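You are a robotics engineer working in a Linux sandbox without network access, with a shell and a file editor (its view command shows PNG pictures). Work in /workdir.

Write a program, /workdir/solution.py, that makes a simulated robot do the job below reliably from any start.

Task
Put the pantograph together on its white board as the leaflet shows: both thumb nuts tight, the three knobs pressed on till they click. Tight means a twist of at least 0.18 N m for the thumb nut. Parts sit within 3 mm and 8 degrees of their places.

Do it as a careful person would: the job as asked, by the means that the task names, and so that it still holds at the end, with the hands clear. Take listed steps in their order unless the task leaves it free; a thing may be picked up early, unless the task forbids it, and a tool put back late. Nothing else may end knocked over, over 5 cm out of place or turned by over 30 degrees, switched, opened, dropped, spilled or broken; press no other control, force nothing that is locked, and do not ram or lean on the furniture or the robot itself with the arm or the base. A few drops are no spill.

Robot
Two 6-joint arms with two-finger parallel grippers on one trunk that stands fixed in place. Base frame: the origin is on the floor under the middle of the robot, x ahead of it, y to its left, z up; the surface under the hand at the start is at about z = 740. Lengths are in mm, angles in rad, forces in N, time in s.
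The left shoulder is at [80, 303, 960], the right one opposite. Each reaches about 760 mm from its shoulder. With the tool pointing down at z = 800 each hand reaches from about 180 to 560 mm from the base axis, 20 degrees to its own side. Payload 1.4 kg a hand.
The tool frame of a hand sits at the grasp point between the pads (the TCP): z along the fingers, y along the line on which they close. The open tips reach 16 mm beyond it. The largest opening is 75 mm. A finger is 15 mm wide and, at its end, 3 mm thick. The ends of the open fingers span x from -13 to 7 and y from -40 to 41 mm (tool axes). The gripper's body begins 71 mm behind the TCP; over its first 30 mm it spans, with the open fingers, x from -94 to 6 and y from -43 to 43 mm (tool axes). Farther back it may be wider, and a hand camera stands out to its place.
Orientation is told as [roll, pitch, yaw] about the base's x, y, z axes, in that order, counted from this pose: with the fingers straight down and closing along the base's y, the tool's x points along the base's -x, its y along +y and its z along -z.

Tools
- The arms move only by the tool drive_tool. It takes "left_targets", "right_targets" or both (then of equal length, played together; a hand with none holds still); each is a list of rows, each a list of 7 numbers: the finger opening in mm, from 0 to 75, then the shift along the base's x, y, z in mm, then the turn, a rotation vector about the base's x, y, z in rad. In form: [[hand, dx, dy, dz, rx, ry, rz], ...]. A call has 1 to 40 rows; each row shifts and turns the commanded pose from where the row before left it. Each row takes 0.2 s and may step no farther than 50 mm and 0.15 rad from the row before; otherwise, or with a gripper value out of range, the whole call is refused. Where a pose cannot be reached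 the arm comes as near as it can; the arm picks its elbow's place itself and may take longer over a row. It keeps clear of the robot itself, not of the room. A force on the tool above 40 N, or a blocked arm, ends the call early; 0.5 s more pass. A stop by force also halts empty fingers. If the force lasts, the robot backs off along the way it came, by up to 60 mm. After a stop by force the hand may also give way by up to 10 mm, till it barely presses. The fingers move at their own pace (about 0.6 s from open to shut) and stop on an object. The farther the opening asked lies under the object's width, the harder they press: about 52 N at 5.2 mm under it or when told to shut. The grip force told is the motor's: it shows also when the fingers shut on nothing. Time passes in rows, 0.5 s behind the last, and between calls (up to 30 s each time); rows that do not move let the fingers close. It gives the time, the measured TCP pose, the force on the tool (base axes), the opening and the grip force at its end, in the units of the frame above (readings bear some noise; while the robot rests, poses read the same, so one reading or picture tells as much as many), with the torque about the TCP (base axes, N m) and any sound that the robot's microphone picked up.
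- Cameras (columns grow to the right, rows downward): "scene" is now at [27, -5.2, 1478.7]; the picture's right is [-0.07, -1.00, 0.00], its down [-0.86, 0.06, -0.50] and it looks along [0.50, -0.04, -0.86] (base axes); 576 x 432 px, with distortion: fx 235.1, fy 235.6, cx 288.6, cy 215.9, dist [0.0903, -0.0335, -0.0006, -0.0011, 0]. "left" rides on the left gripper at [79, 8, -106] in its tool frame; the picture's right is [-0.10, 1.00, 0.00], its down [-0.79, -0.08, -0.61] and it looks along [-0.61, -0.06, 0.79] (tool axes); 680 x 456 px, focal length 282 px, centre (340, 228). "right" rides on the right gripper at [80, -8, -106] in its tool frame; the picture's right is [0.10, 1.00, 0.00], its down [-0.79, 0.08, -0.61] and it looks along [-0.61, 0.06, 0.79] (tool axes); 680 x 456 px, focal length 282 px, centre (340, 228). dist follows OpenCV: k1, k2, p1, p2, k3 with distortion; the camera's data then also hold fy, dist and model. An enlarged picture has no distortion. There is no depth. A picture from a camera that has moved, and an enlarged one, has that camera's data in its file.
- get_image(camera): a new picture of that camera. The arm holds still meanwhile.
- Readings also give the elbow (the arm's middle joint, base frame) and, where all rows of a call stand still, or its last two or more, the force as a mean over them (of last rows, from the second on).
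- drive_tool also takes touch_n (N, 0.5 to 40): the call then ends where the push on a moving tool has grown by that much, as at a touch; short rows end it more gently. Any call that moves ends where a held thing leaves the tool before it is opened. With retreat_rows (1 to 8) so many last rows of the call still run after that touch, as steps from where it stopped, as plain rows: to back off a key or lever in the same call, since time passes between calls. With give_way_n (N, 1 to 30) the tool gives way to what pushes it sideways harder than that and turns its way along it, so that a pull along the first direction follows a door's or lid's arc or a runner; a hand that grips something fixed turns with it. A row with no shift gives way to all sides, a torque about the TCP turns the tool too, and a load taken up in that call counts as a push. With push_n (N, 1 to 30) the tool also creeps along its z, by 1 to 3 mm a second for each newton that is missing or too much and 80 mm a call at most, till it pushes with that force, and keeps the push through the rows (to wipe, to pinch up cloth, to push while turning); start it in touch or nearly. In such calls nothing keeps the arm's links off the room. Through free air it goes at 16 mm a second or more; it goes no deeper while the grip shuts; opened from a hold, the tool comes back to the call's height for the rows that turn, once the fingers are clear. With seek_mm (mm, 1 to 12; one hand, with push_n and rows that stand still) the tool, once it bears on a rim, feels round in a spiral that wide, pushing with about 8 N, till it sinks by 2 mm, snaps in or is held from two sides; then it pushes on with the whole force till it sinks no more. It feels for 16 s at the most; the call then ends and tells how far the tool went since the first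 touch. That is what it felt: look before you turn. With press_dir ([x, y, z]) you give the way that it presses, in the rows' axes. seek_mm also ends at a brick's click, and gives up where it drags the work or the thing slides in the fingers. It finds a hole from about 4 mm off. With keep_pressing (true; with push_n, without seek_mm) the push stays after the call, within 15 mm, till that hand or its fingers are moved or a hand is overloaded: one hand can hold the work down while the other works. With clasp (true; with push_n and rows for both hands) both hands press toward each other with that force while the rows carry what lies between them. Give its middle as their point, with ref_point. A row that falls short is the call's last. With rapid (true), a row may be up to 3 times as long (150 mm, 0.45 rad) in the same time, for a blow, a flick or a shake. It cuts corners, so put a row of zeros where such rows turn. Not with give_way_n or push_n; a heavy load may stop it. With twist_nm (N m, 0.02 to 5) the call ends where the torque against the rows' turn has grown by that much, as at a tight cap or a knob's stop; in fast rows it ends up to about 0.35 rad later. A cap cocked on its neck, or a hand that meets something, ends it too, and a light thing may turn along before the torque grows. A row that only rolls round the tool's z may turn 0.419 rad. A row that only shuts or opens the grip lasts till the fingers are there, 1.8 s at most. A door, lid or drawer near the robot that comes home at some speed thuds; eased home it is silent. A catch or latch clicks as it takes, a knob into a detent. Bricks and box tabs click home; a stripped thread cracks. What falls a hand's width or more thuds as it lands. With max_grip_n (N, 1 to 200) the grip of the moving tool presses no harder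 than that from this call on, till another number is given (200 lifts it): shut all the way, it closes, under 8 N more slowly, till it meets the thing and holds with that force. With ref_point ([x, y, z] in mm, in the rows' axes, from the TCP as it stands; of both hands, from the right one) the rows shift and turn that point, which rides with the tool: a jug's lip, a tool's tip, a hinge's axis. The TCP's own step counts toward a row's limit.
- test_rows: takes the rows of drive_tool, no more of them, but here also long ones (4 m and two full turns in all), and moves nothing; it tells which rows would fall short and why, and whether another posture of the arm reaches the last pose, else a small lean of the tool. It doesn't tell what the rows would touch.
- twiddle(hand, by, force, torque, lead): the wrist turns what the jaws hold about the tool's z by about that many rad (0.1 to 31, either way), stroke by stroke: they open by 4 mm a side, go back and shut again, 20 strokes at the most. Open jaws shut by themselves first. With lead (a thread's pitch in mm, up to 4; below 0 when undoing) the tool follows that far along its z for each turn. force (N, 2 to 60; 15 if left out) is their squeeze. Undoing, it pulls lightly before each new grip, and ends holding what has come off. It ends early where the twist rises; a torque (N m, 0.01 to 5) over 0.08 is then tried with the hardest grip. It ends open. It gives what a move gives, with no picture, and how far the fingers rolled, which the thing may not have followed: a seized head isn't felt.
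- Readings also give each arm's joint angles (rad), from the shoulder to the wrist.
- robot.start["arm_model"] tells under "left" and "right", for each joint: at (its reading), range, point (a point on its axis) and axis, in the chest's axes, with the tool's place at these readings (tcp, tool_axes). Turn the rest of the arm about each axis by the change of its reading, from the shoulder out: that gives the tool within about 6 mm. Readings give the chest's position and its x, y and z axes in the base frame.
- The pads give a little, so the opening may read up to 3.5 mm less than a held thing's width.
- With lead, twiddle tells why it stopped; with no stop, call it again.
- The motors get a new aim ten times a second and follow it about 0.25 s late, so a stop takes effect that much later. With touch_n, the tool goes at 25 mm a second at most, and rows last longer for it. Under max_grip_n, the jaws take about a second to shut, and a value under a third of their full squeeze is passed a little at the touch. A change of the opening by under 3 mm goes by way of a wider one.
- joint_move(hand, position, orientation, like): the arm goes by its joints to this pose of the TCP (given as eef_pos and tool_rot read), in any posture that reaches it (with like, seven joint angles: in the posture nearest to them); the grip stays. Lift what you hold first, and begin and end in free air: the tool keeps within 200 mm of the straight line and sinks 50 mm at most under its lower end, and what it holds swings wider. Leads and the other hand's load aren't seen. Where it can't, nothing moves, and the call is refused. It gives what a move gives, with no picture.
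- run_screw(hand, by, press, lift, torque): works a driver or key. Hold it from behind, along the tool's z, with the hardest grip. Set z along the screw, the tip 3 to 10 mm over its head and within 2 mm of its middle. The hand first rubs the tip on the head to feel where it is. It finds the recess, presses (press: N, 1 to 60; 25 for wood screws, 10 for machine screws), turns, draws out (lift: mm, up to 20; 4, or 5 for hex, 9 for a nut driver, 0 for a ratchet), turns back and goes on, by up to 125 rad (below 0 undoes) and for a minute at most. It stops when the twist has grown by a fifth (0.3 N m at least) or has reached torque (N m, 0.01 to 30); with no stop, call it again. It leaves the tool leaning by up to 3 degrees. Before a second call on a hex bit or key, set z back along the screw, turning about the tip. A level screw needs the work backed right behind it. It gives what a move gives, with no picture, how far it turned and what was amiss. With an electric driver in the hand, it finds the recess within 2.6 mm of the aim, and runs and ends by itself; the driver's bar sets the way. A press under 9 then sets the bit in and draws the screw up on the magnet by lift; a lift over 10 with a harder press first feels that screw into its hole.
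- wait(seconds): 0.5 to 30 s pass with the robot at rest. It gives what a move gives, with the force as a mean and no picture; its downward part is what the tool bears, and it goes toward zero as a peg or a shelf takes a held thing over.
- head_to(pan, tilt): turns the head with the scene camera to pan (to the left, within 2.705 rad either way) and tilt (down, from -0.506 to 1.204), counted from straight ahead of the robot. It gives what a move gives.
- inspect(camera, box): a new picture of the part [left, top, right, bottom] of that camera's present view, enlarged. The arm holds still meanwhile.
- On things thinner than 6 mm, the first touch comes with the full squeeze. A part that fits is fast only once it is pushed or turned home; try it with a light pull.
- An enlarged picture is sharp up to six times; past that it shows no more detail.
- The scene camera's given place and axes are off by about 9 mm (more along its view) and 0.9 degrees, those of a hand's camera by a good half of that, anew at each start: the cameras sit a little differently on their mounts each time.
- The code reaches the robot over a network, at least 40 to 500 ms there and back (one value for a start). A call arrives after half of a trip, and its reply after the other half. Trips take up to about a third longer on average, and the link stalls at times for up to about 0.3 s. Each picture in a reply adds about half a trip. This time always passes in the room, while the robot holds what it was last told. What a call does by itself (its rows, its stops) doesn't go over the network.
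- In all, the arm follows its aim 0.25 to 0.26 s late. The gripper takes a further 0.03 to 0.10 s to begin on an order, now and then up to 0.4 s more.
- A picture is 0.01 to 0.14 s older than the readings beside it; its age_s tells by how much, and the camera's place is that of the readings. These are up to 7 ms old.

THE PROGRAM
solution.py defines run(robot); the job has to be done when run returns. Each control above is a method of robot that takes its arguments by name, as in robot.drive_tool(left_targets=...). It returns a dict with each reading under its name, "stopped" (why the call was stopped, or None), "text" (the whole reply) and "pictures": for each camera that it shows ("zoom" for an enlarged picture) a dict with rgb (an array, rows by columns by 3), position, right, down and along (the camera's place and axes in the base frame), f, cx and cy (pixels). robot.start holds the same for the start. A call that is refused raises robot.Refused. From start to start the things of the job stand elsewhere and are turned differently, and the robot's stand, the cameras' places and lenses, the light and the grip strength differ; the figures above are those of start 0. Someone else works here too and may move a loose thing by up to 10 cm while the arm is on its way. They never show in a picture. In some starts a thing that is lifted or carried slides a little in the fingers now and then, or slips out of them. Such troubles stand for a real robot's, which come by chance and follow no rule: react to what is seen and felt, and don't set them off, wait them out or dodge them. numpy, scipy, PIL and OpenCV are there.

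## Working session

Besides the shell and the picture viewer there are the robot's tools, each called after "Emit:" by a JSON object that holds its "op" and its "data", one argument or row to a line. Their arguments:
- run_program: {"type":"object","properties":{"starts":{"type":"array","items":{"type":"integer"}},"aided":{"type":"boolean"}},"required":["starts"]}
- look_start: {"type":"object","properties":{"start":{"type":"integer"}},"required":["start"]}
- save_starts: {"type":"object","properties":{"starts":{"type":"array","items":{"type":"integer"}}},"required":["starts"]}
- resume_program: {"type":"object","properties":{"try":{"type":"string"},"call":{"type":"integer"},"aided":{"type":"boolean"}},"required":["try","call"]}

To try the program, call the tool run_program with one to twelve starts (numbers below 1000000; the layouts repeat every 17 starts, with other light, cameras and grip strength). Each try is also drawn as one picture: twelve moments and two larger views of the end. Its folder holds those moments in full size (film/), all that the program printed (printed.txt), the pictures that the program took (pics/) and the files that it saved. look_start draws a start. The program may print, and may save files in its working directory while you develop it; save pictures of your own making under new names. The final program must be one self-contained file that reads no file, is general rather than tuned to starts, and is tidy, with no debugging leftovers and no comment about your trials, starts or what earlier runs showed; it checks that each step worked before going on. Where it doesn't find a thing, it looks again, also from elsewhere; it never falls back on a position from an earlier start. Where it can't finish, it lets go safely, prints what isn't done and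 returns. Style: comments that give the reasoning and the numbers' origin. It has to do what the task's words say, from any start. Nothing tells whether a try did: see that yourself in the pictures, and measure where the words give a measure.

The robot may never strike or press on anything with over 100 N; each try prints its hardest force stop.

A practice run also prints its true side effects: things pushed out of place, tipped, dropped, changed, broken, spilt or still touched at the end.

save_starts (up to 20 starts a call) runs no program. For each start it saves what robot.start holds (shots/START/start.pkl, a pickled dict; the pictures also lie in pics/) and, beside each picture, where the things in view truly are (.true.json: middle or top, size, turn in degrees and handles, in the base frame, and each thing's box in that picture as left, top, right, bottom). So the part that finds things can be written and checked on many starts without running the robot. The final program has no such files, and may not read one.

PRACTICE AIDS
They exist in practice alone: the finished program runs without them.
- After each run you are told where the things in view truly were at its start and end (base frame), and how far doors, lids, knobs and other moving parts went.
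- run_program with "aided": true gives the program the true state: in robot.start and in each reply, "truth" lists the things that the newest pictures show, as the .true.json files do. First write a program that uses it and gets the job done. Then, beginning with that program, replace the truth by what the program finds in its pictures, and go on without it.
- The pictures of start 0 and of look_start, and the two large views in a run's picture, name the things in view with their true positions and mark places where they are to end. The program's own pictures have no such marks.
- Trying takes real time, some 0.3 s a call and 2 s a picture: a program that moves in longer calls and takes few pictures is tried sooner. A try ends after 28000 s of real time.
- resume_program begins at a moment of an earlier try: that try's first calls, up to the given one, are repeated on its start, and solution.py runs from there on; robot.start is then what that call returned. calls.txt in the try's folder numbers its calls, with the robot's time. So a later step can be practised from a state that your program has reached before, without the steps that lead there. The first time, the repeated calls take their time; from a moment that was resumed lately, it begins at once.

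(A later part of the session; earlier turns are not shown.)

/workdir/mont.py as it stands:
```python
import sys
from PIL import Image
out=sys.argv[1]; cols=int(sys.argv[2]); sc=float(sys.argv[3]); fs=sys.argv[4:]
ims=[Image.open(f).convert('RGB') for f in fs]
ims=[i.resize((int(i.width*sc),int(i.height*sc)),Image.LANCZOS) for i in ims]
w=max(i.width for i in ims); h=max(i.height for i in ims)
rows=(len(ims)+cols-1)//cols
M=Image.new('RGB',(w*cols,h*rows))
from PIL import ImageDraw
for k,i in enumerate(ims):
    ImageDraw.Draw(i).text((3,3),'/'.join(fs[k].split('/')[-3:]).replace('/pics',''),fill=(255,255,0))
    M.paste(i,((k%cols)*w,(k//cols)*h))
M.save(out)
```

```bash
cd /workdir && cat runs/003_start0/printed.txt | sed 's/(0, 0, 0) //; s/None \[\]//' | cut -c1-400 | head -78; P=runs/003_start0/pics; ls $P; python3 mont.py /tmp/m.png 2 1.2 $P/001_right.png $P/00[2-6]_zoom.png
```

```text
/workdir/runs/003_start0 2 3.13.15 (main, Aug  5 2026, 12:25:43) [GCC 15.3.0]
 t 0.0 [304.5, -375.1, 1006.7] [0.003, -0.016, 0.014] F [0.3, 0.7, 0.5] [-0.01, 0.0, 0.01] [-0.257, 0.089, 0.0, 1.623, 1.414, 1.564, -0.271] None ['scene', 'right', 'left']
[0, 0, 0] [0.45] t 0.8 [304.6, -375.0, 1006.7] [0.003, -0.016, 0.014] F [0.4, 0.3, 0.6] [0.01, -0.01, 0.02] [-0.255, 0.089, 0.0, 1.623, 1.414, 1.562, -0.271] 
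t: 0.8
left_eef_pos: [314.3, 354.7, 950.9]
left_tool_rot: [0.01, 0.014, 0.004]
left_wrist_force: [0.4, -0.1, -0.3]
left_mean force: [-0.08, -0.32, 0.3]
left_moment: [-0.02, 0.01, 0.02]
left_width: 74.9
left_finger_force: 0.1
left_joint angles: [-0.175, 0.136, 0.0, 1.798, 1.22, 1.583, -0.171]
left_elbow: [115.1, 310.0, 1222.0]
right_eef_pos: [304.6, -375.0, 1006.7]
right_tool_rot: [0.003, -0.016, 0.014]
right_wrist_force: [0.4, 0.3, 0.6]
right_mean force: [0.06, -0.01, 0.07]
right_moment: [0.01, -0.01, 0.02]
right_width: 74.9
right_finger_force: 0.1
right_joint angles: [-0.255, 0.089, 0.0, 1.623, 1.414, 1.562, -0.271]
right_elbow: [102.0, -311.0, 1223.0]
right joints allow a turn about the tool's z of: [2.443, -1.745]
chest position: [-0.0, -0.1, 960.1]
chest axes: [[1.0, 0.0, 0.0], [0.0, 1.0, 0.0], [0.0, 0.0, 1.0]]
head pan, tilt: [-0.072, 1.045]
dict_keys(['stopped', 'text', 't', 'left_eef_pos', 'left_tool_rot', 'left_wrist_force', 'left_mean force', 'left_moment', 'left_width', 'left_finger_force', 'left_joint angles', 'left_elbow', 'right_eef_pos', 'right_tool_rot', 'right_wrist_force', 'right_mean force', 'right_moment', 'right_width', 'right_finger_force', 'right_joint angles', 'right_elbow', "right joints allow a turn about the tool'
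[0, 0, 0] [0.37] t 1.6 [304.6, -375.0, 1006.7] [0.003, -0.016, 0.014] F [-0.4, -0.6, -0.3] [-0.01, 0.02, 0.02] [-0.255, 0.089, 0.0, 1.623, 1.414, 1.562, -0.271] 
[60, 0, -160] [1.12] t 3.7 [365.0, -377.1, 852.0] [0.002, -0.03, 0.018] F [-1.2, -0.3, 1.9] [0.0, -0.04, 0.0] [-0.22, 0.401, 0.0, 1.859, 0.853, 1.562, -0.237] 
[0, 0, 0] [0.39] t 4.5 [364.9, -377.1, 852.0] [0.002, -0.028, 0.018] F [-1.0, -0.9, 0.0] [0.0, 0.01, 0.05] [-0.22, 0.401, 0.0, 1.859, 0.855, 1.562, -0.237] 
[0, 0, 0] [0.42] t 5.3 [364.8, -377.0, 852.0] [0.002, -0.028, 0.018] F [0.5, -0.5, -0.4] [0.0, 0.03, 0.05] [-0.22, 0.401, 0.0, 1.859, 0.855, 1.562, -0.237] 
[1, 0, 0] [0.88] t 6.1 [363.9, -376.8, 849.9] [0.004, -0.021, 0.017] F [-1.7, 0.5, -0.4] [-0.03, -0.02, 0.05] [-0.218, 0.408, 0.0, 1.859, 0.855, 1.562, -0.236] 
[1, 0, 0] [0.48] t 6.9 [363.7, -376.0, 848.6] [0.005, -0.016, 0.017] F [-0.7, -0.7, 0.8] [0.0, 0.02, 0.04] [-0.216, 0.414, 0.0, 1.859, 0.855, 1.562, -0.234] 
[1, 0, 0] [0.46] t 7.7 [363.6, -376.1, 847.8] [0.005, -0.016, 0.017] F [-1.9, 1.2, 0.2] [0.03, 0.01, -0.02] [-0.216, 0.415, 0.0, 1.857, 0.853, 1.562, -0.236] 
[1, 0, 0] [0.55] t 8.4 [366.4, -376.7, 848.5] [0.004, -0.021, 0.017] F [-1.4, 0.0, -1.5] [0.0, 0.01, 0.01] [-0.216, 0.421, 0.0, 1.848, 0.855, 1.562, -0.234] 
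[1, 0, 0] [0.39] t 9.2 [366.6, -376.7, 848.5] [0.004, -0.021, 0.017] F [-1.0, -0.2, 0.2] [0.0, -0.01, 0.04] [-0.216, 0.421, 0.0, 1.848, 0.855, 1.562, -0.234] 
[1, 0, 0] [0.40] t 10.0 [367.9, -376.0, 848.0] [0.004, -0.019, 0.017] F [-1.8, 0.4, 0.6] [-0.05, -0.01, 0.02] [-0.215, 0.426, 0.0, 1.843, 0.855, 1.562, -0.232] 
[1, 0, 0] [0.33] t 10.8 [369.9, -376.2, 848.2] [0.003, -0.023, 0.017] F [-1.8, -0.2, -0.6] [0.02, 0.01, 0.03] [-0.215, 0.429, 0.0, 1.834, 0.855, 1.562, -0.232] 
[1, 0, 0] [0.67] t 11.6 [371.1, -375.7, 847.3] [0.003, -0.023, 0.017] F [-1.5, 0.3, 0.4] [0.0, -0.04, 0.02] [-0.211, 0.435, 0.0, 1.831, 0.855, 1.562, -0.229] 
[-1, 0, 0] [0.36] t 12.3 [370.8, -375.8, 847.6] [0.004, -0.02, 0.017] F [-0.1, -0.2, -0.1] [0.02, 0.01, 0.02] [-0.213, 0.435, 0.0, 1.831, 0.857, 1.562, -0.23] 
[-1, 0, 0] [0.39] t 13.1 [371.2, -375.8, 847.5] [0.004, -0.023, 0.018] F [-0.4, 0.0, 0.2] [0.01, -0.01, 0.03] [-0.211, 0.435, 0.0, 1.831, 0.855, 1.562, -0.229] 
[-1, 0, 0] [0.37] t 13.9 [371.1, -375.8, 847.5] [0.004, -0.023, 0.018] F [-0.5, 0.0, 1.2] [0.01, 0.0, 0.02] [-0.211, 0.435, 0.0, 1.831, 0.855, 1.562, -0.23] 
[-1, 0, 0] [0.37] t 14.7 [370.6, -375.8, 847.3] [0.004, -0.021, 0.017] F [0.3, -0.1, -0.2] [-0.02, 0.0, 0.01] [-0.213, 0.435, 0.0, 1.833, 0.855, 1.562, -0.23] 
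[-1, 0, 0] [0.39] t 15.5 [370.4, -375.7, 847.2] [0.004, -0.021, 0.017] F [0.3, -0.1, 0.0] [-0.02, -0.04, -0.02] [-0.213, 0.435, 0.0, 1.833, 0.855, 1.562, -0.23] 
[-1, 0, 0] [0.38] t 16.3 [368.5, -375.2, 846.0] [0.005, -0.016, 0.018] F [0.9, -0.4, -0.2] [-0.01, 0.01, -0.01] [-0.213, 0.435, 0.0, 1.84, 0.855, 1.562, -0.23] 
[-1, 0, 0] [0.58] t 17.0 [367.1, -374.8, 845.4] [0.005, -0.012, 0.017] F [2.1, -0.7, -0.2] [-0.01, 0.0, 0.02] [-0.211, 0.435, 0.0, 1.843, 0.853, 1.562, -0.23] 
[-1, 0, 0] [0.37] t 17.8 [364.6, -374.9, 844.2] [0.007, -0.005, 0.017] F [2.2, -0.8, 0.2] [0.01, 0.0, 0.01] [-0.213, 0.433, 0.0, 1.85, 0.853, 1.562, -0.23] 
[-1, 0, 0] [0.40] t 18.6 [363.3, -374.8, 842.9] [0.007, -0.004, 0.016] F [1.6, -0.8, 0.8] [0.04, 0.04, 0.0] [-0.215, 0.433, 0.0, 1.857, 0.85, 1.562, -0.23] 
[-1, 0, 0] [0.40] t 19.4 [361.8, -375.4, 843.3] [0.009, -0.002, 0.014] F [0.7, -0.7, -0.5] [-0.02, -0.03, -0.04] [-0.216, 0.429, 0.0, 1.861, 0.852, 1.562, -0.23] 
[-1, 0, 0] [0.39] t 20.2 [361.9, -375.0, 843.2] [0.009, -0.002, 0.016] F [1.8, -1.2, -0.2] [0.0, -0.01, 0.03] [-0.215, 0.429, 0.0, 1.861, 0.852, 1.562, -0.23] 
[-1, 0, 0] [0.52] t 21.0 [361.0, -374.8, 843.3] [0.009, -0.002, 0.014] F [1.5, 0.2, 0.4] [-0.01, 0.01, 0.02] [-0.216, 0.426, 0.0, 1.866, 0.85, 1.562, -0.23] 
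[0, 1, 0] [0.40] t 21.7 [360.7, -373.6, 844.5] [0.007, -0.005, 0.018] F [1.1, -0.2, -0.9] [0.01, -0.01, 0.03] [-0.213, 0.419, 0.0, 1.869, 0.85, 1.562, -0.23] 
[0, 1, 0] [0.64] t 22.5 [360.7, -373.6, 844.5] [0.007, -0.005, 0.018] F [1.2, -0.4, -0.4] [0.01, 0.01, -0.01] [-0.213, 0.419, 0.0, 1.869, 0.848, 1.562, -0.23] 
[0, 1, 0] [0.39] t 23.3 [360.7, -373.3, 844.5] [0.007, -0.005, 0.018] F [1.1, -0.2, 0.0] [0.0, 0.0, -0.01] [-0.211, 0.419, 0.0, 1.869, 0.85, 1.562, -0.229] 
[0, 1, 0] [0.38] t 24.1 [360.4, -373.2, 844.8] [0.007, -0.005, 0.018] F [1.2, 0.1, 0.2] [-0.01, -0.01, -0.03] [-0.211, 0.417, 0.0, 1.871, 0.85, 1.562, -0.229] 
[0, 1, 0] [0.39] t 24.9 [359.7, -371.6, 844.4] [0.007, -0.005, 0.018] F [1.5, 0.1, 0.1] [0.02, -0.03, 0.02] [-0.208, 0.415, 0.0, 1.876, 0.848, 1.562, -0.225] 
[0, 1, 0] [0.57] t 25.7 [359.2, -370.2, 844.0] [0.007, -0.005, 0.018] F [2.3, -1.3, 0.1] [-0.01, -0.01, 0.05] [-0.204, 0.414, 0.0, 1.88, 0.845, 1.562, -0.222] 
[0, 1, 0] [0.53] t 26.4 [358.9, -369.8, 844.2] [0.007, -0.003, 0.018] F [0.6, -0.6, -0.3] [0.04, 0.01, 0.0] [-0.202, 0.414, 0.0, 1.88, 0.846, 1.562, -0.22] 
[0, 1, 0] [0.50] t 27.2 [359.4, -368.0, 844.0] [0.007, -0.003, 0.018] F [1.7, -1.3, -0.8] [0.02, 0.0, 0.02] [-0.197, 0.414, 0.0, 1.88, 0.846, 1.562, -0.215] 
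[0, -1, 0] [0.67] t 28.0 [359.1, -368.0, 843.9] [0.009, -0.002, 0.017] F [0.6, -0.4, -0.4] [0.02, -0.01, 0.02] [-0.197, 0.414, 0.0, 1.88, 0.846, 1.562, -0.215] 
[0, -1, 0] [0.41] t 28.8 [359.3, -368.4, 844.0] [0.007, -0.004, 0.017] F [0.8, -0.4, -0.6] [-0.01, -0.01, 0.03] [-0.199, 0.414, 0.0, 1.88, 0.846, 1.562, -0.216] 
[0, -1, 0] [0.42] t 29.6 [359.0, -369.3, 844.2] [0.007, -0.004, 0.016] F [0.4, -0.2, 0.4] [0.0, 0.01, -0.02] [-0.201, 0.414, 0.0, 1.88, 0.846, 1.562, -0.216] 
[0, -1, 0] [0.50] t 30.4 [359.3, -369.7, 844.0] [0.007, -0.005, 0.014] F [0.7, 0.2, 0.9] [0.03, 0.01, -0.02] [-0.202, 0.414, 0.0, 1.881, 0.845, 1.562, -0.216] 
[0, -1, 0] [0.51] t 31.1 [359.2, -370.2, 844.1] [0.007, -0.005, 0.014] F [0.2, 0.5, 0.5] [0.02, 0.0, -0.02] [-0.204, 0.414, 0.0, 1.881, 0.845, 1.562, -0.218] 
[0, -1, 0] [0.52] t 31.9 [359.0, -370.3, 844.1] [0.007, -0.004, 0.014] F [0.6, -0.3, -0.7] [-0.04, -0.01, 0.0] [-0.204, 0.414, 0.0, 1.881, 0.845, 1.562, -0.218] 
[0, -1, 0] [0.52] t 32.7 [358.8, -371.0, 844.3] [0.007, -0.004, 0.012] F [0.4, 0.0, -0.3] [0.03, 0.0, -0.02] [-0.206, 0.414, 0.0, 1.881, 0.845, 1.562, -0.218] 
[0, -1, 0] [0.68] t 33.5 [358.5, -371.7, 844.2] [0.007, -0.004, 0.011] F [0.5, 0.6, -0.7] [-0.02, 0.0, -0.03] [-0.209, 0.414, 0.0, 1.881, 0.845, 1.562, -0.22] 
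[0, -1, 0] [0.38] t 34.3 [358.2, -373.6, 844.2] [0.007, -0.004, 0.011] F [-0.3, 0.9, 0.1] [0.0, -0.01, -0.03] [-0.215, 0.414, 0.0, 1.881, 0.846, 1.562, -0.225] 
[0, -1, 0] [0.50] t 35.1 [358.2, -374.0, 844.2] [0.007, -0.004, 0.011] F [-0.6, -0.2, -1.0] [0.01, -0.01, 0.01] [-0.216, 0.414, 0.0, 1.88, 0.846, 1.562, -0.227] 
[0, -1, 0] [0.36] t 35.9 [358.3, -374.4, 844.1] [0.007, -0.005, 0.011] F [-0.1, -0.1, -0.5] [0.0, 0.02, -0.05] [-0.216, 0.414, 0.0, 1.88, 0.845, 1.562, -0.229] 
[0, -1, 0] [0.38] t 36.6 [357.9, -376.1, 844.2] [0.007, -0.005, 0.011] F [1.1, -0.4, 0.3] [0.0, 0.0, -0.02] [-0.222, 0.414, 0.0, 1.88, 0.845, 1.562, -0.232] 
[0, 0, 1] [0.39] t 37.4 [357.6, -376.6, 844.5] [0.007, -0.004, 0.011] F [-0.1, -0.1, -1.5] [0.0, 0.01, -0.03] [-0.223, 0.412, 0.0, 1.88, 0.846, 1.562, -0.234] 
[0, 0, 1] [0.40] t 38.2 [357.8, -376.5, 844.4] [0.007, -0.005, 0.011] F [0.5, 0.7, 0.1] [0.02, -0.02, -0.02] [-0.223, 0.414, 0.0, 1.88, 0.846, 1.562, -0.234] 
[0, 0, 1] [0.70] t 39.0 [358.0, -376.6, 845.0] [0.007, -0.004, 0.011] F [-0.2, -0.2, -1.1] [0.02, -0.03, 0.0] [-0.223, 0.412, 0.0, 1.878, 0.848, 1.562, -0.234] 
[0, 0, 1] [0.35] t 39.8 [359.7, -376.8, 846.6] [0.007, -0.009, 0.01] F [0.6, -0.7, -0.3] [-0.02, -0.04, -0.03] [-0.223, 0.412, 0.0, 1.871, 0.852, 1.562, -0.234] 
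[0, 0, 1] [0.40] t 40.6 [359.4, -376.9, 846.8] [0.007, -0.005, 0.01] F [-0.5, -0.6, -0.9] [0.04, -0.04, -0.02] [-0.223, 0.412, 0.0, 1.869, 0.855, 1.562, -0.234] 
[0, 0, 1] [0.49] t 41.4 [359.3, -376.9, 847.0] [0.007, -0.005, 0.01] F [-1.1, 0.3, -0.3] [0.0, -0.01, -0.02] [-0.223, 0.412, 0.0, 1.869, 0.857, 1.562, -0.234] 
[0, 0, 1] [0.45] t 42.1 [358.9, -376.8, 847.6] [0.007, -0.005, 0.01] F [0.5, 0.4, -0.6] [0.02, -0.01, 0.0] [-0.222, 0.41, 0.0, 1.869, 0.859, 1.562, -0.234] 
000_left.json
000_left.png
000_right.json
000_right.png
000_scene.json
000_scene.png
071_right.json
071_right.png
072_zoom.json
072_zoom.png
073_zoom.json
073_zoom.png
074_zoom.json
074_zoom.png
075_zoom.json
075_zoom.png
076_zoom.json
076_zoom.png
077_zoom.json
077_zoom.pngTraceback (most recent call last):
  File "/workdir/mont.py", line 4, in <module>
    ims=[Image.open(f).convert('RGB') for f in fs]
         ~~~~~~~~~~^^^
    fp = builtins.open(filename, "rb")
FileNotFoundError: [Errno 2] No such file or directory: 'runs/003_start0/pics/001_right.png'
```

View /tmp/m.png

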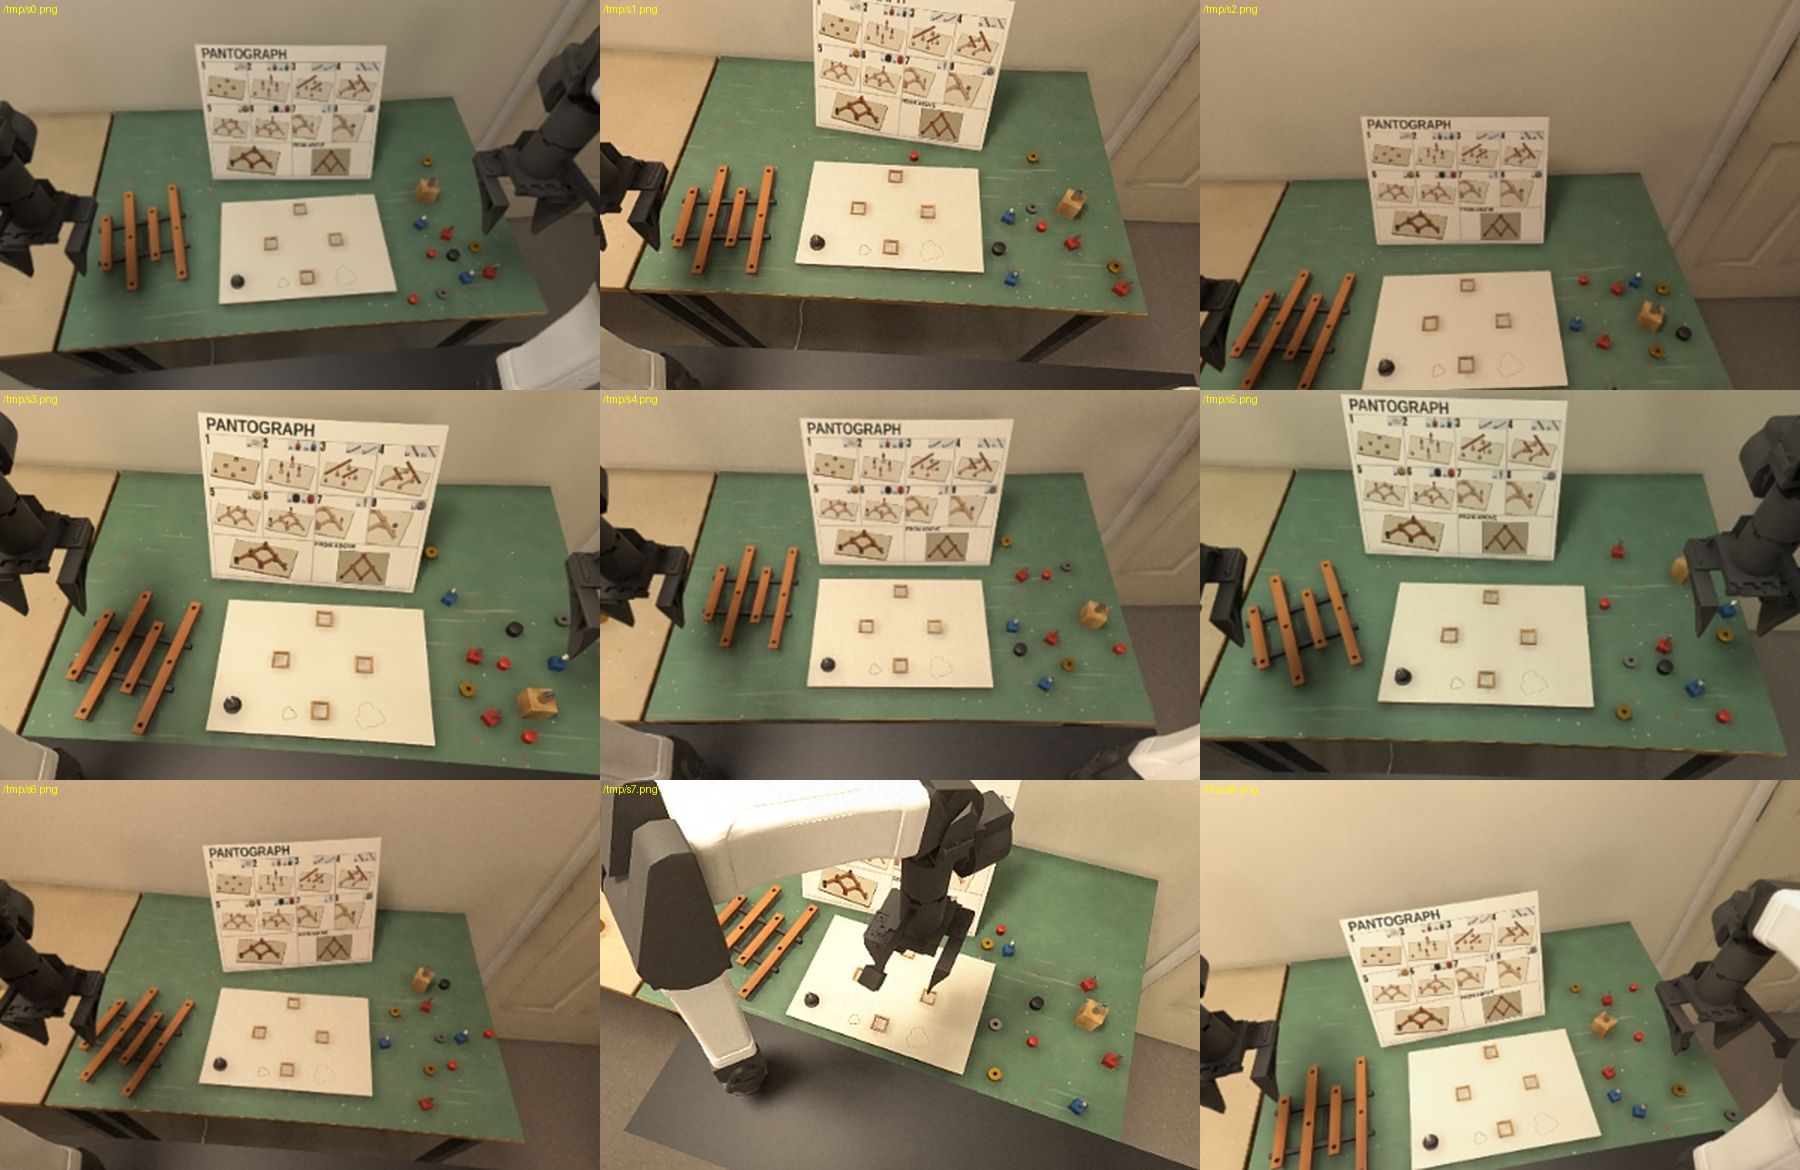

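```bash
cd /workdir && P=runs/003_start0/pics; python3 mont.py /tmp/m.png 2 1.1 $P/071_right.png $P/07[2-6]_zoom.png
```

```text
(no output)
```

View /tmp/m.png

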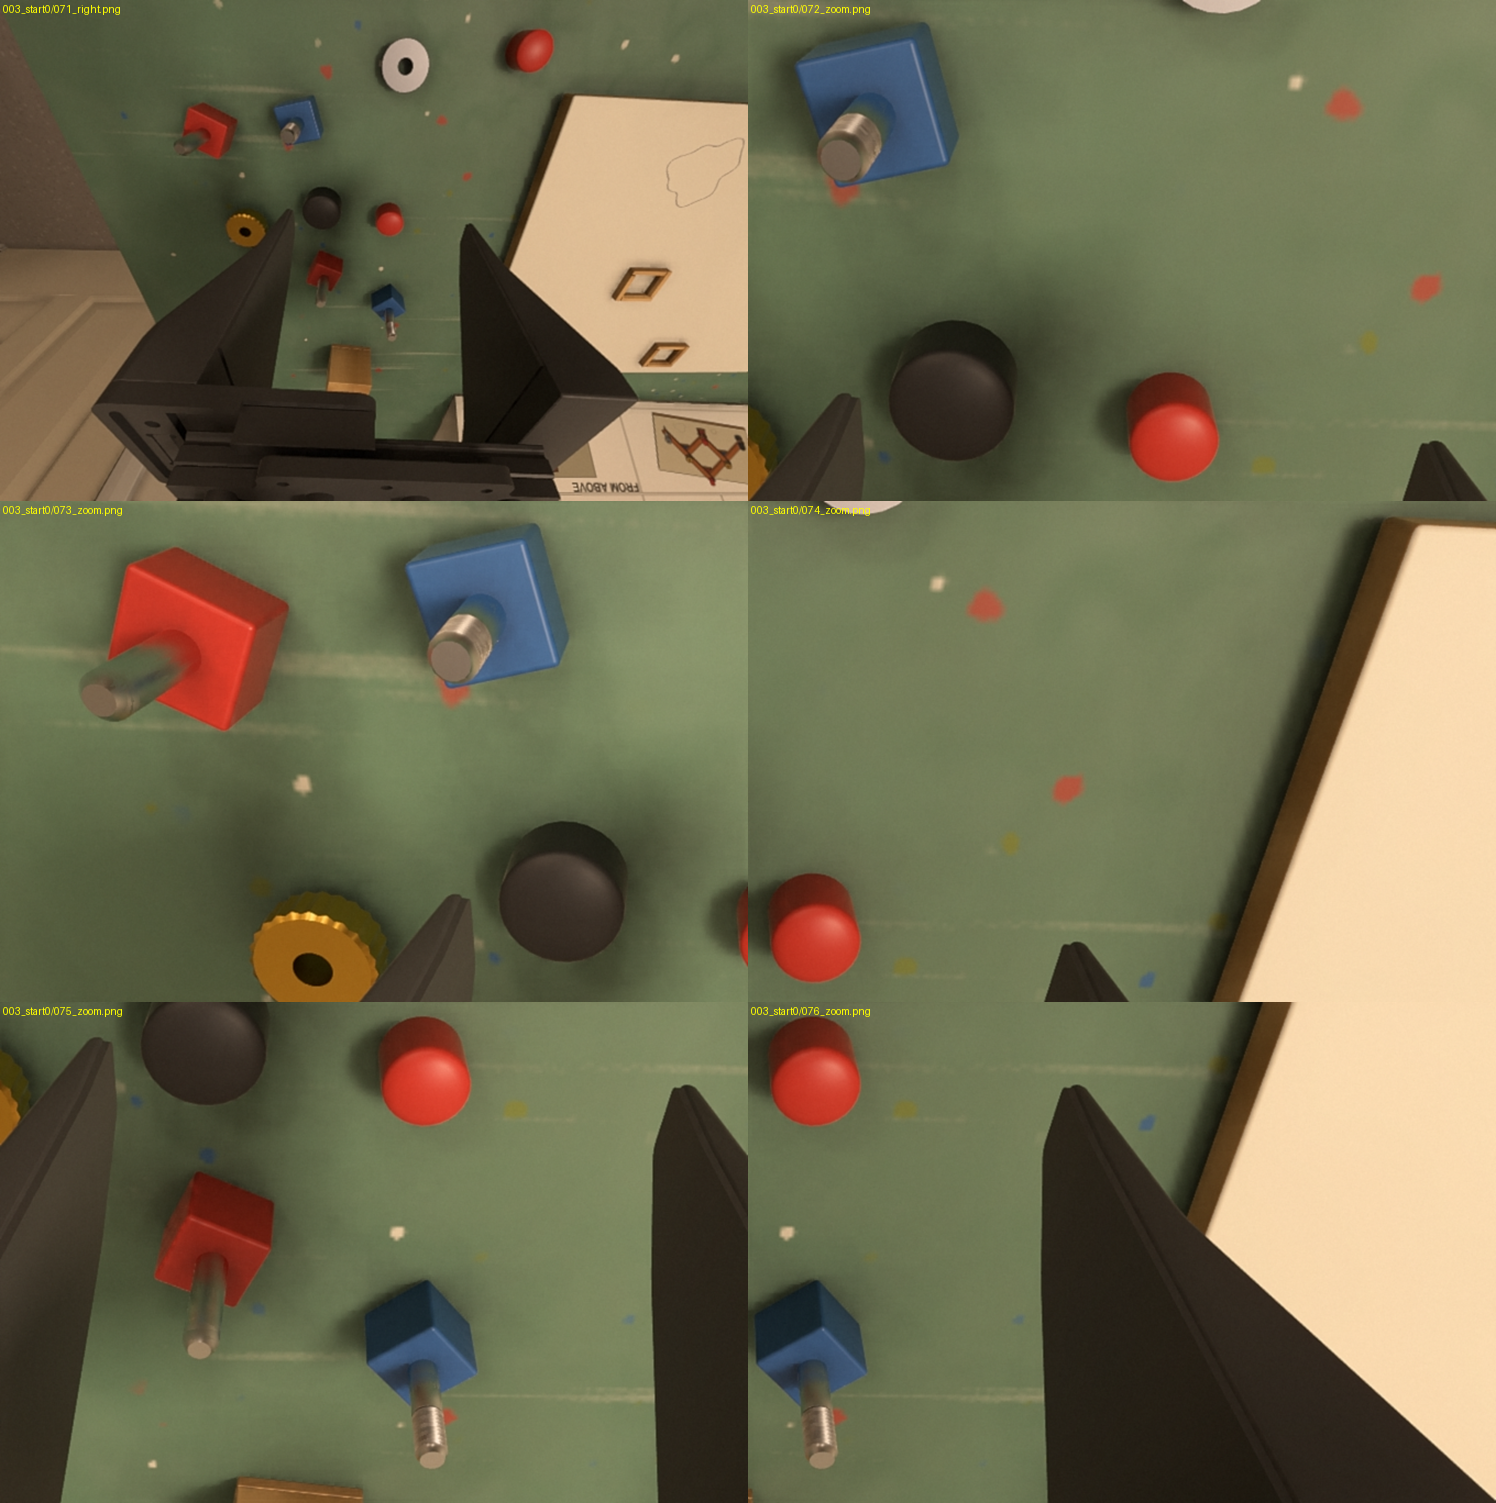

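```bash
mkdir -p /workdir/dev && cd /workdir/dev && cat > lib0.py <<'EOF'
import numpy as np, pickle, time, cv2
from scipy.spatial.transform import Rotation as Rot
DOWN=np.diag([-1.,1,-1])
J=[0,1,3,4,5,6]
def rv(v): return cv2.Rodrigues(np.asarray(v,float))[0]
def logr(R): return Rot.from_matrix(R).as_rotvec()
def pose(R=None,p=(0,0,0)):
    T=np.eye(4)
    if R is not None: T[:3,:3]=R
    T[:3,3]=p
    return T
inv=np.linalg.inv
def read_pose(r,s): return pose(Rot.from_euler('xyz',r[s+'_tool_rot']).as_matrix()@DOWN,r[s+'_eef_pos'])
def tool(yaw,lean,p): return pose(rv([0,0,yaw])@rv([0,-lean,0])@DOWN,p)
class Kin:
    def __init__(s,start,side):
        m=start['arm_model'][side]
        c=np.array([0,0,960.])
        s.at=np.array(m['at'])[J]; s.rng=np.array(m['range'])[J]
        s.pt=np.array(m['point'])[J]+c; s.ax=np.array(m['axis'])[J]; s.ax/=np.linalg.norm(s.ax,axis=1)[:,None]
        s.T0=pose(Rot.from_matrix(np.array(m['tool_axes']).T).as_matrix(),np.array(m['tcp'])+c)
    def fk(s,q,jac=False):
        T=np.eye(4); A=[];P=[]
        for i in range(6):
            A.append(T[:3,:3]@s.ax[i]); P.append(T[:3,:3]@s.pt[i]+T[:3,3])
            R=rv(s.ax[i]*(q[i]-s.at[i])); T=T@pose(R,s.pt[i]-R@s.pt[i])
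        T=T@s.T0
        if not jac: return T
        A=np.array(A);P=np.array(P)
        s.A,s.P=A,P
        return T,np.vstack([np.cross(A,T[:3,3]-P).T,A.T])
    def ik(s,T,q):
        q=np.array(q,float); W=np.array([1,1,1,200,200,200.])
        for _ in range(60):
            F,Jm=s.fk(q,True)
            e=np.r_[T[:3,3]-F[:3,3],logr(T[:3,:3]@F[:3,:3].T)]*W
            if np.linalg.norm(e)<1e-3: break
            Jm=Jm*W[:,None]
            d=np.linalg.solve(Jm.T@Jm+4*np.eye(6),Jm.T@e)
            q=np.clip(q+d*min(1,0.3/abs(d).max()),s.rng[:,0],s.rng[:,1])
        return q,np.linalg.norm(e)
class Arm:
    def __init__(s,robot,side):
        s.robot=robot;s.side=side;s.k=Kin(robot.start,side);s.r=robot.start
        s.cmd=read_pose(s.r,side); s.w=75; s.qc=s.k.ik(s.cmd,s.k.at)[0]
    def T(s): return read_pose(s.r,s.side)
    def q(s): return s.k.ik(s.T(),np.array(s.r[s.side+'_joint angles'])[J])[0]
    def play(s,Ts,**kw):
        rows=[]
        for T in Ts:
            rows.append([float(s.w)]+list(map(float,T[:3,3]-s.cmd[:3,3]))+list(map(float,logr(T[:3,:3]@s.cmd[:3,:3].T)))); s.cmd=T
        for i in range(0,len(rows),40):
            s.r=s.robot.drive_tool(**{s.side+'_targets':rows[i:i+40]},**kw)
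            if s.r['stopped']: print('STOP',s.r['stopped']); break
        s.qc=s.k.ik(s.cmd,np.array(s.r[s.side+'_joint angles'])[J])[0]
        return s.r
    def go(s,T,step=30,**kw):
        d=T[:3,3]-s.cmd[:3,3]; w=logr(T[:3,:3]@s.cmd[:3,:3].T)
        n=int(max(np.linalg.norm(d)/step,np.linalg.norm(w)/0.12))+1
        return s.play([pose(rv(w*i/n)@s.cmd[:3,:3],s.cmd[:3,3]+d*i/n) for i in range(1,n+1)],**kw)
np.set_printoptions(precision=2,suppress=True,linewidth=200)
EOF
cat > e1.py <<'EOF'
def run(robot):
    a=Arm(robot,'right'); log=[]
    def rec(tag):
        log.append((tag,a.qc.copy(),a.q(),a.cmd.copy(),a.T(),a.r['right_wrist_force'],a.r['right_moment']))
        print(tag,(a.q()-a.qc)*1000, a.T()[:3,3]-a.cmd[:3,3], (a.q()-np.array(a.r['right_joint angles'])[J])*1000)
    a.go(tool(0.5,0.2,[400,-100,860])); rec('go')
    q0=a.qc.copy()
    for k in list(range(1,13))+list(range(11,-13,-1))+list(range(-11,1)):
        a.play([a.k.fk(q0+0.004*k)]); rec('ramp')
    rng=np.random.default_rng(0)
    for amp,n in [(0.02,10),(0.03,16),(0.04,24)]:
      for i in range(6):
        q=q0+rng.normal(0,0.04,6)
        a.go(a.k.fk(q),step=10); rec('jump')
        sg=np.array([1,1,-1,1,1,1])*np.array([.7,1,1,.7,.7,.7])
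        a.play([a.k.fk(q+sg*amp*(1-j/n)*(-1)**j) for j in range(n+1)]); rec(f'dith{amp}')
    pickle.dump(log,open('log.pkl','wb'))
EOF
cat lib0.py e1.py > ../solution.py
```

```text
(no output)
```

Emit:
{"op": "run_program", "data": {
  "starts": [0,3]
}}

```text
start 0: the program ran to its end; ended at 141 s after 85 calls; force stops 0; side effects: none; picture: runs/004_start0/film.png
truly, at the start (base frame, mm): threaded foot middle [333.0, -417.0, 765.0], turned -76.0 degrees; threaded foot middle [484.0, -352.0, 765.0], turned 39.0 degrees; pivot foot middle [342.0, -471.0, 765.0], turned 64.0 degrees; pivot foot middle [449.0, -406.0, 765.0], turned 64.0 degrees; long bar middle [509.0, 238.0, 756.0], turned 10.0 degrees; short bar middle [500.0, 289.0, 756.0], turned 10.0 degrees; long bar middle [492.0, 340.0, 756.0], turned 10.0 degrees; short bar middle [483.0, 392.0, 756.0], turned 10.0 degrees; lead holder middle [574.0, -387.0, 782.0], turned -99.0 degrees; ring weight middle [302.0, -356.0, 745.0], turned 57.0 degrees; thumb nut middle [681.0, -420.0, 748.0], turned 154.0 degrees; thumb nut middle [410.0, -461.0, 748.0], turned 54.0 degrees; pivot knob middle [292.0, -287.0, 749.0], turned -11.0 degrees; pivot knob middle [401.0, -357.0, 749.0], turned 10.0 degrees; anchor knob middle [393.0, -406.0, 749.0], turned -72.0 degrees; bar rest middle [496.0, 315.0, 746.0], turned -80.0 degrees
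truly, at the end (base frame, mm): threaded foot middle [333.0, -417.0, 765.0], turned -76.0 degrees; threaded foot middle [484.0, -352.0, 765.0], turned 39.0 degrees; pivot foot middle [449.0, -406.0, 765.0], turned 64.0 degrees; long bar middle [509.0, 238.0, 756.0], turned 10.0 degrees; short bar middle [500.0, 289.0, 756.0], turned 10.0 degrees; long bar middle [492.0, 340.0, 756.0], turned 10.0 degrees; short bar middle [483.0, 392.0, 756.0], turned 10.0 degrees; ring weight middle [302.0, -356.0, 745.0], turned 57.0 degrees; pivot knob middle [292.0, -287.0, 749.0], turned -11.0 degrees; pivot knob middle [401.0, -357.0, 749.0], turned 10.0 degrees; anchor knob middle [393.0, -406.0, 749.0], turned -72.0 degrees; pantograph board middle [447.0, -60.0, 767.0], turned -90.0 degrees; bar rest middle [496.0, 315.0, 746.0], turned -80.0 degrees; brass collar middle [367.0, 620.0, 744.0], turned 63.0 degrees; holder block middle [574.0, -387.0, 762.0], turned -99.0 degrees; pantograph leaflet middle [751.0, -55.0, 873.0], turned -94.0 degrees
mp [ -4.91   5.17 -11.72  -3.18   5.67  -5.55] [ 5.11 -0.62  0.65] [ 0.78 -0.14 -0.39  0.37  0.14 -0.69]
dith0.03 [ 1.63 -0.66  0.36 -0.19  0.58  1.07] [-0.29  0.48  0.15] [ 0.32 -1.97  1.69 -0.64  0.06 -1.07]
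jump [ -6.19  -7.76   1.28  10.48 -12.39  -8.51] [-1.42 -1.8   2.56] [-0.52  1.37 -1.17  0.74 -0.22 -0.79]
dith0.03 [ 0.63  0.96 -5.64  3.25 -0.22  0.14] [0.68 0.8  0.96] [ 0.3  -0.91  0.91  0.51 -0.06 -1.14]
jump [ -2.2  -15.34  -2.22  -1.69   6.96   6.92] [3.48 0.29 6.3 ] [ 0.71  1.15 -0.96 -0.21  0.62  0.49]
dith0.03 [ 0.3   2.74  4.22  0.43 -0.39 -2.11] [-1.62 -1.01 -2.  ] [-0.8   0.22 -1.52  1.91 -1.73 -1.55]
jump [  3.87  17.43  10.88 -17.75   6.05  10.32] [-1.64  0.18 -8.91] [ 0.18 -1.89  1.04 -1.09 -0.48  2.15]
dith0.03 [-0.48  7.66 -3.01  0.2   4.01  2.02] [ 0.46 -0.62 -2.11] [ 0.82 -0.66  1.16 -1.15  1.49 -1.14]
jump [-5.94 11.04 -4.05  7.12 -6.84 -6.67] [-0.63 -1.97 -3.04] [-0.56 -0.87  0.5   0.09  0.16 -0.71]
dith0.03 [ 0.49  0.83 -4.1   4.5  -1.81 -2.35] [-0.03  0.43  0.66] [-1.13 -0.08  0.45 -0.52  0.19 -1.38]
jump [-4.29 -0.92 -0.16  9.31  3.4  -5.76] [-0.34 -3.28  0.33] [-0.12 -0.23  0.14 -1.02 -0.68  0.89]
dith0.03 [ 3.35  2.41  0.61  1.11  1.76 -0.28] [-1.24  0.42 -1.07] [ 0.53  0.1   0.92 -0.22 -0.32 -0.63]
jump [ 4.09 16.82 -9.62 -4.93  6.18 -4.82] [ 2.    1.7  -3.89] [ 1.09 -1.02  2.23 -0.93 -0.45 -0.11]
dith0.04 [-1.7   0.05  0.74 -0.07 -1.3  -2.66] [ 0.1  -0.6  -0.19] [ 0.29  0.21 -0.41 -0.07 -0.92 -0.96]
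jump [  5.3  -13.75   6.68  -2.25  -5.89   7.59] [-1.73  2.9   3.59] [ 0.1   0.22  0.19 -0.76 -1.15 -0.75]
dith0.04 [-2.67 -0.59  1.   -0.68 -0.21 -2.3 ] [ 0.47 -1.   -0.01] [-0.87 -0.61  1.5  -0.2  -0.47  0.36]
jump [  1.95  25.34 -13.73  -5.75   7.   -12.46] [ 3.16  0.54 -6.22] [-0.32  0.44 -1.51 -0.16  0.66  1.41]
dith0.04 [-0.4   1.76 -4.26  5.6   2.32 -0.86] [ 0.16 -0.56  0.38] [-0.67 -1.15 -1.04  1.2   0.98  1.01]
jump [-6.26 -6.51  3.    9.32 -7.47  4.38] [-1.65 -2.16  1.78] [ 0.08 -0.66  0.65 -0.29 -0.64  0.94]
dith0.04 [ 0.33  3.58 -0.17  2.96  0.08  2.02] [-1.05 -0.36 -1.32] [-0.33  0.44 -0.52  0.35 -1.09  0.58]
jump [-5.95 19.91  5.4   6.56 -3.55  3.07] [-3.27 -4.03 -9.77] [-0.67  0.37 -0.28  0.31  0.4   0.97]
dith0.04 [-0.86  4.46 -0.13 -0.26  0.54 -0.34] [ 0.03 -0.53 -1.77] [-1.58  0.92  0.19  0.49 -1.51 -2.44]
jump [ 4.06 13.53 -1.15 -4.55  7.86  5.33] [-0.09  0.58 -4.8 ] [-0.67  0.43 -0.26  1.05 -0.82 -0.52]
dith0.04 [-2.34 -0.55 -0.01  1.11 -3.36 -4.83] [ 0.11 -0.62  0.2 ] [-0.07 -1.65  0.89 -2.3  -1.04 -0.68]

start 3: the program ran to its end; ended at 139 s after 85 calls; force stops 0; side effects: none; picture: runs/004_start3/film.png
truly, at the start (base frame, mm): threaded foot middle [513.0, -259.0, 765.0], turned -37.0 degrees; threaded foot middle [380.0, -435.0, 765.0], turned 84.0 degrees; pivot foot middle [385.0, -292.0, 765.0], turned -107.0 degrees; pivot foot middle [269.0, -304.0, 765.0], turned 35.0 degrees; long bar middle [333.0, 272.0, 756.0], turned -11.0 degrees; short bar middle [343.0, 323.0, 756.0], turned -11.0 degrees; long bar middle [353.0, 375.0, 756.0], turned -11.0 degrees; short bar middle [363.0, 426.0, 756.0], turned -11.0 degrees; lead holder middle [295.0, -377.0, 782.0], turned -90.0 degrees; ring weight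 middle [477.0, -469.0, 745.0], turned -62.0 degrees; thumb nut middle [318.0, -272.0, 748.0], turned -93.0 degrees; thumb nut middle [626.0, -231.0, 748.0], turned 67.0 degrees; pivot knob middle [374.0, -343.0, 749.0], turned -69.0 degrees; pivot knob middle [241.0, -362.0, 749.0], turned -71.0 degrees; anchor knob middle [449.0, -375.0, 749.0], turned -17.0 degrees; holder block middle [295.0, -377.0, 762.0], turned -90.0 degrees
truly, at the end (base frame, mm): threaded foot middle [513.0, -259.0, 765.0], turned -37.0 degrees; threaded foot middle [380.0, -435.0, 765.0], turned 84.0 degrees; pivot foot middle [385.0, -292.0, 765.0], turned -107.0 degrees; pivot foot middle [269.0, -304.0, 765.0], turned 35.0 degrees; long bar middle [333.0, 272.0, 756.0], turned -11.0 degrees; short bar middle [343.0, 323.0, 756.0], turned -11.0 degrees; long bar middle [353.0, 375.0, 756.0], turned -11.0 degrees; short bar middle [363.0, 426.0, 756.0], turned -11.0 degrees; lead holder middle [295.0, -377.0, 782.0], turned -90.0 degrees; thumb nut middle [318.0, -272.0, 748.0], turned -93.0 degrees; thumb nut middle [626.0, -231.0, 748.0], turned 67.0 degrees; pivot knob middle [374.0, -343.0, 749.0], turned -69.0 degrees; pivot knob middle [241.0, -362.0, 749.0], turned -71.0 degrees; anchor knob middle [449.0, -375.0, 749.0], turned -17.0 degrees; pantograph board middle [347.0, -10.0, 767.0], turned -90.0 degrees; bar rest middle [348.0, 349.0, 746.0], turned -101.0 degrees
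[ -5.76   7.78 -10.    -2.23   5.54 -11.32] [ 4.42 -1.63 -0.65] [-1.92  1.55 -2.13  1.65 -1.89 -0.48]
dith0.03 [-0.63  0.09  2.04  2.59  1.97 -0.14] [-0.88 -1.13 -0.45] [ 0.21 -1.14  0.92 -0.53 -0.46  1.7 ]
jump [-5.79 -9.97  6.06  3.48 -8.15 -4.23] [-0.92 -1.91  2.26] [ 0.03 -0.76  2.15 -0.93 -0.9  -0.54]
dith0.03 [ 0.52  1.52  5.09 -4.69  1.76  2.08] [-0.62 -0.41 -1.74] [ 0.35 -0.27  1.18 -0.1   0.01 -1.22]
jump [ -4.32 -13.19   0.62   0.4    8.11   4.94] [ 2.68 -1.61  4.81] [-0.26  1.38 -1.57  0.22 -0.14 -1.52]
dith0.03 [ 1.29  1.2   0.18  1.91 -1.64  0.79] [-1.02  0.29 -0.49] [ 0.35 -0.24 -2.01  1.72 -0.89 -0.67]
jump [ 6.89 19.9   2.97 -4.1   9.33  5.38] [-2.64  0.08 -7.91] [-0.65 -0.33 -0.32  0.88 -0.11 -0.81]
dith0.03 [-2.4   6.27  2.23 -3.59  1.75  0.12] [ 0.06 -1.32 -2.81] [ 1.06  1.03 -1.06  1.4   0.32  0.93]
jump [ -3.24  23.64 -15.72  11.22  -7.08  -2.02] [ 0.16 -0.07 -4.84] [ 0.3  -0.19 -0.63  1.53  0.01  0.92]
dith0.03 [ 0.59  4.8   3.08 -6.46  2.38  3.64] [ 0.06  0.03 -2.44] [-0.87 -1.04  0.17 -0.15 -0.53  0.58]
jump [ -3.92 -12.49   6.6    5.3    7.15  -4.51] [-0.04 -3.59  3.14] [ 0.41  0.29 -0.55  0.3  -0.84  1.12]
dith0.03 [ 0.11  0.28 -0.68  2.4  -0.58 -2.49] [-0.34 -0.19  0.04] [-0.56 -0.94  1.16 -0.59 -1.57 -0.86]
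jump [  4.92  16.67  -7.21 -11.98   9.24  -6.04] [ 2.9   1.99 -4.39] [ 0.07 -1.09  0.19 -0.65  0.71  0.65]
dith0.04 [-1.3   3.45  9.04 -8.53  2.58 -2.23] [-0.6  -1.61 -3.39] [-1.14 -0.31 -0.56  0.8   0.05  0.45]
jump [ 8.1  -8.6   9.96 -9.73 -3.48 10.35] [-2.13  3.6   0.9 ] [ 0.05  0.45 -0.98  1.09 -0.66 -0.01]
dith0.04 [-0.76  0.58  2.08 -2.98  2.05 -0.4 ] [ 0.27 -0.6  -0.7 ] [ 0.2   0.63  0.13  0.84 -0.13  0.23]
jump [ 4.79 18.53 -8.77 -7.59 11.7  -8.67] [ 2.57  0.73 -4.92] [ 1.68  0.71 -2.01  1.34 -0.56  0.18]
dith0.04 [-0.42  6.79 -0.98 -0.62  3.12 -0.86] [ 0.07 -0.77 -2.22] [-0.53 -1.03 -1.21  0.31 -0.14 -1.01]
jump [-4.33 -8.58  3.73 10.92 -3.78  8.26] [-2.14 -2.07  2.38] [ 0.17  0.36 -2.07  1.65  0.14  0.8 ]
dith0.04 [-1.21 -0.88 -0.61 -2.99  2.6   0.36] [ 1.36 -0.27  0.48] [ 0.28 -1.95  2.59 -1.26 -0.48 -0.1 ]
jump [-9.58 18.87  9.97 -1.05 -4.34 -0.49] [ -2.06  -5.13 -10.37] [-1.15 -0.59  0.84  0.04  0.7   1.38]
dith0.04 [-1.63  4.87  3.89 -2.57  2.16 -1.01] [-0.26 -1.43 -2.97] [-0.19  1.41 -0.25  0.52 -0.8  -1.14]
jump [ 0.96 19.01 -7.94 -2.17  6.55  0.4 ] [ 1.5   0.07 -5.19] [ 0.38  1.   -1.51  1.76 -0.05 -0.48]
dith0.04 [-3.59  1.59  1.96 -5.91 -1.01 -4.15] [ 1.3  -0.93 -0.99] [ 0.83  0.58 -0.61  0.02 -0.6  -0.03]
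```

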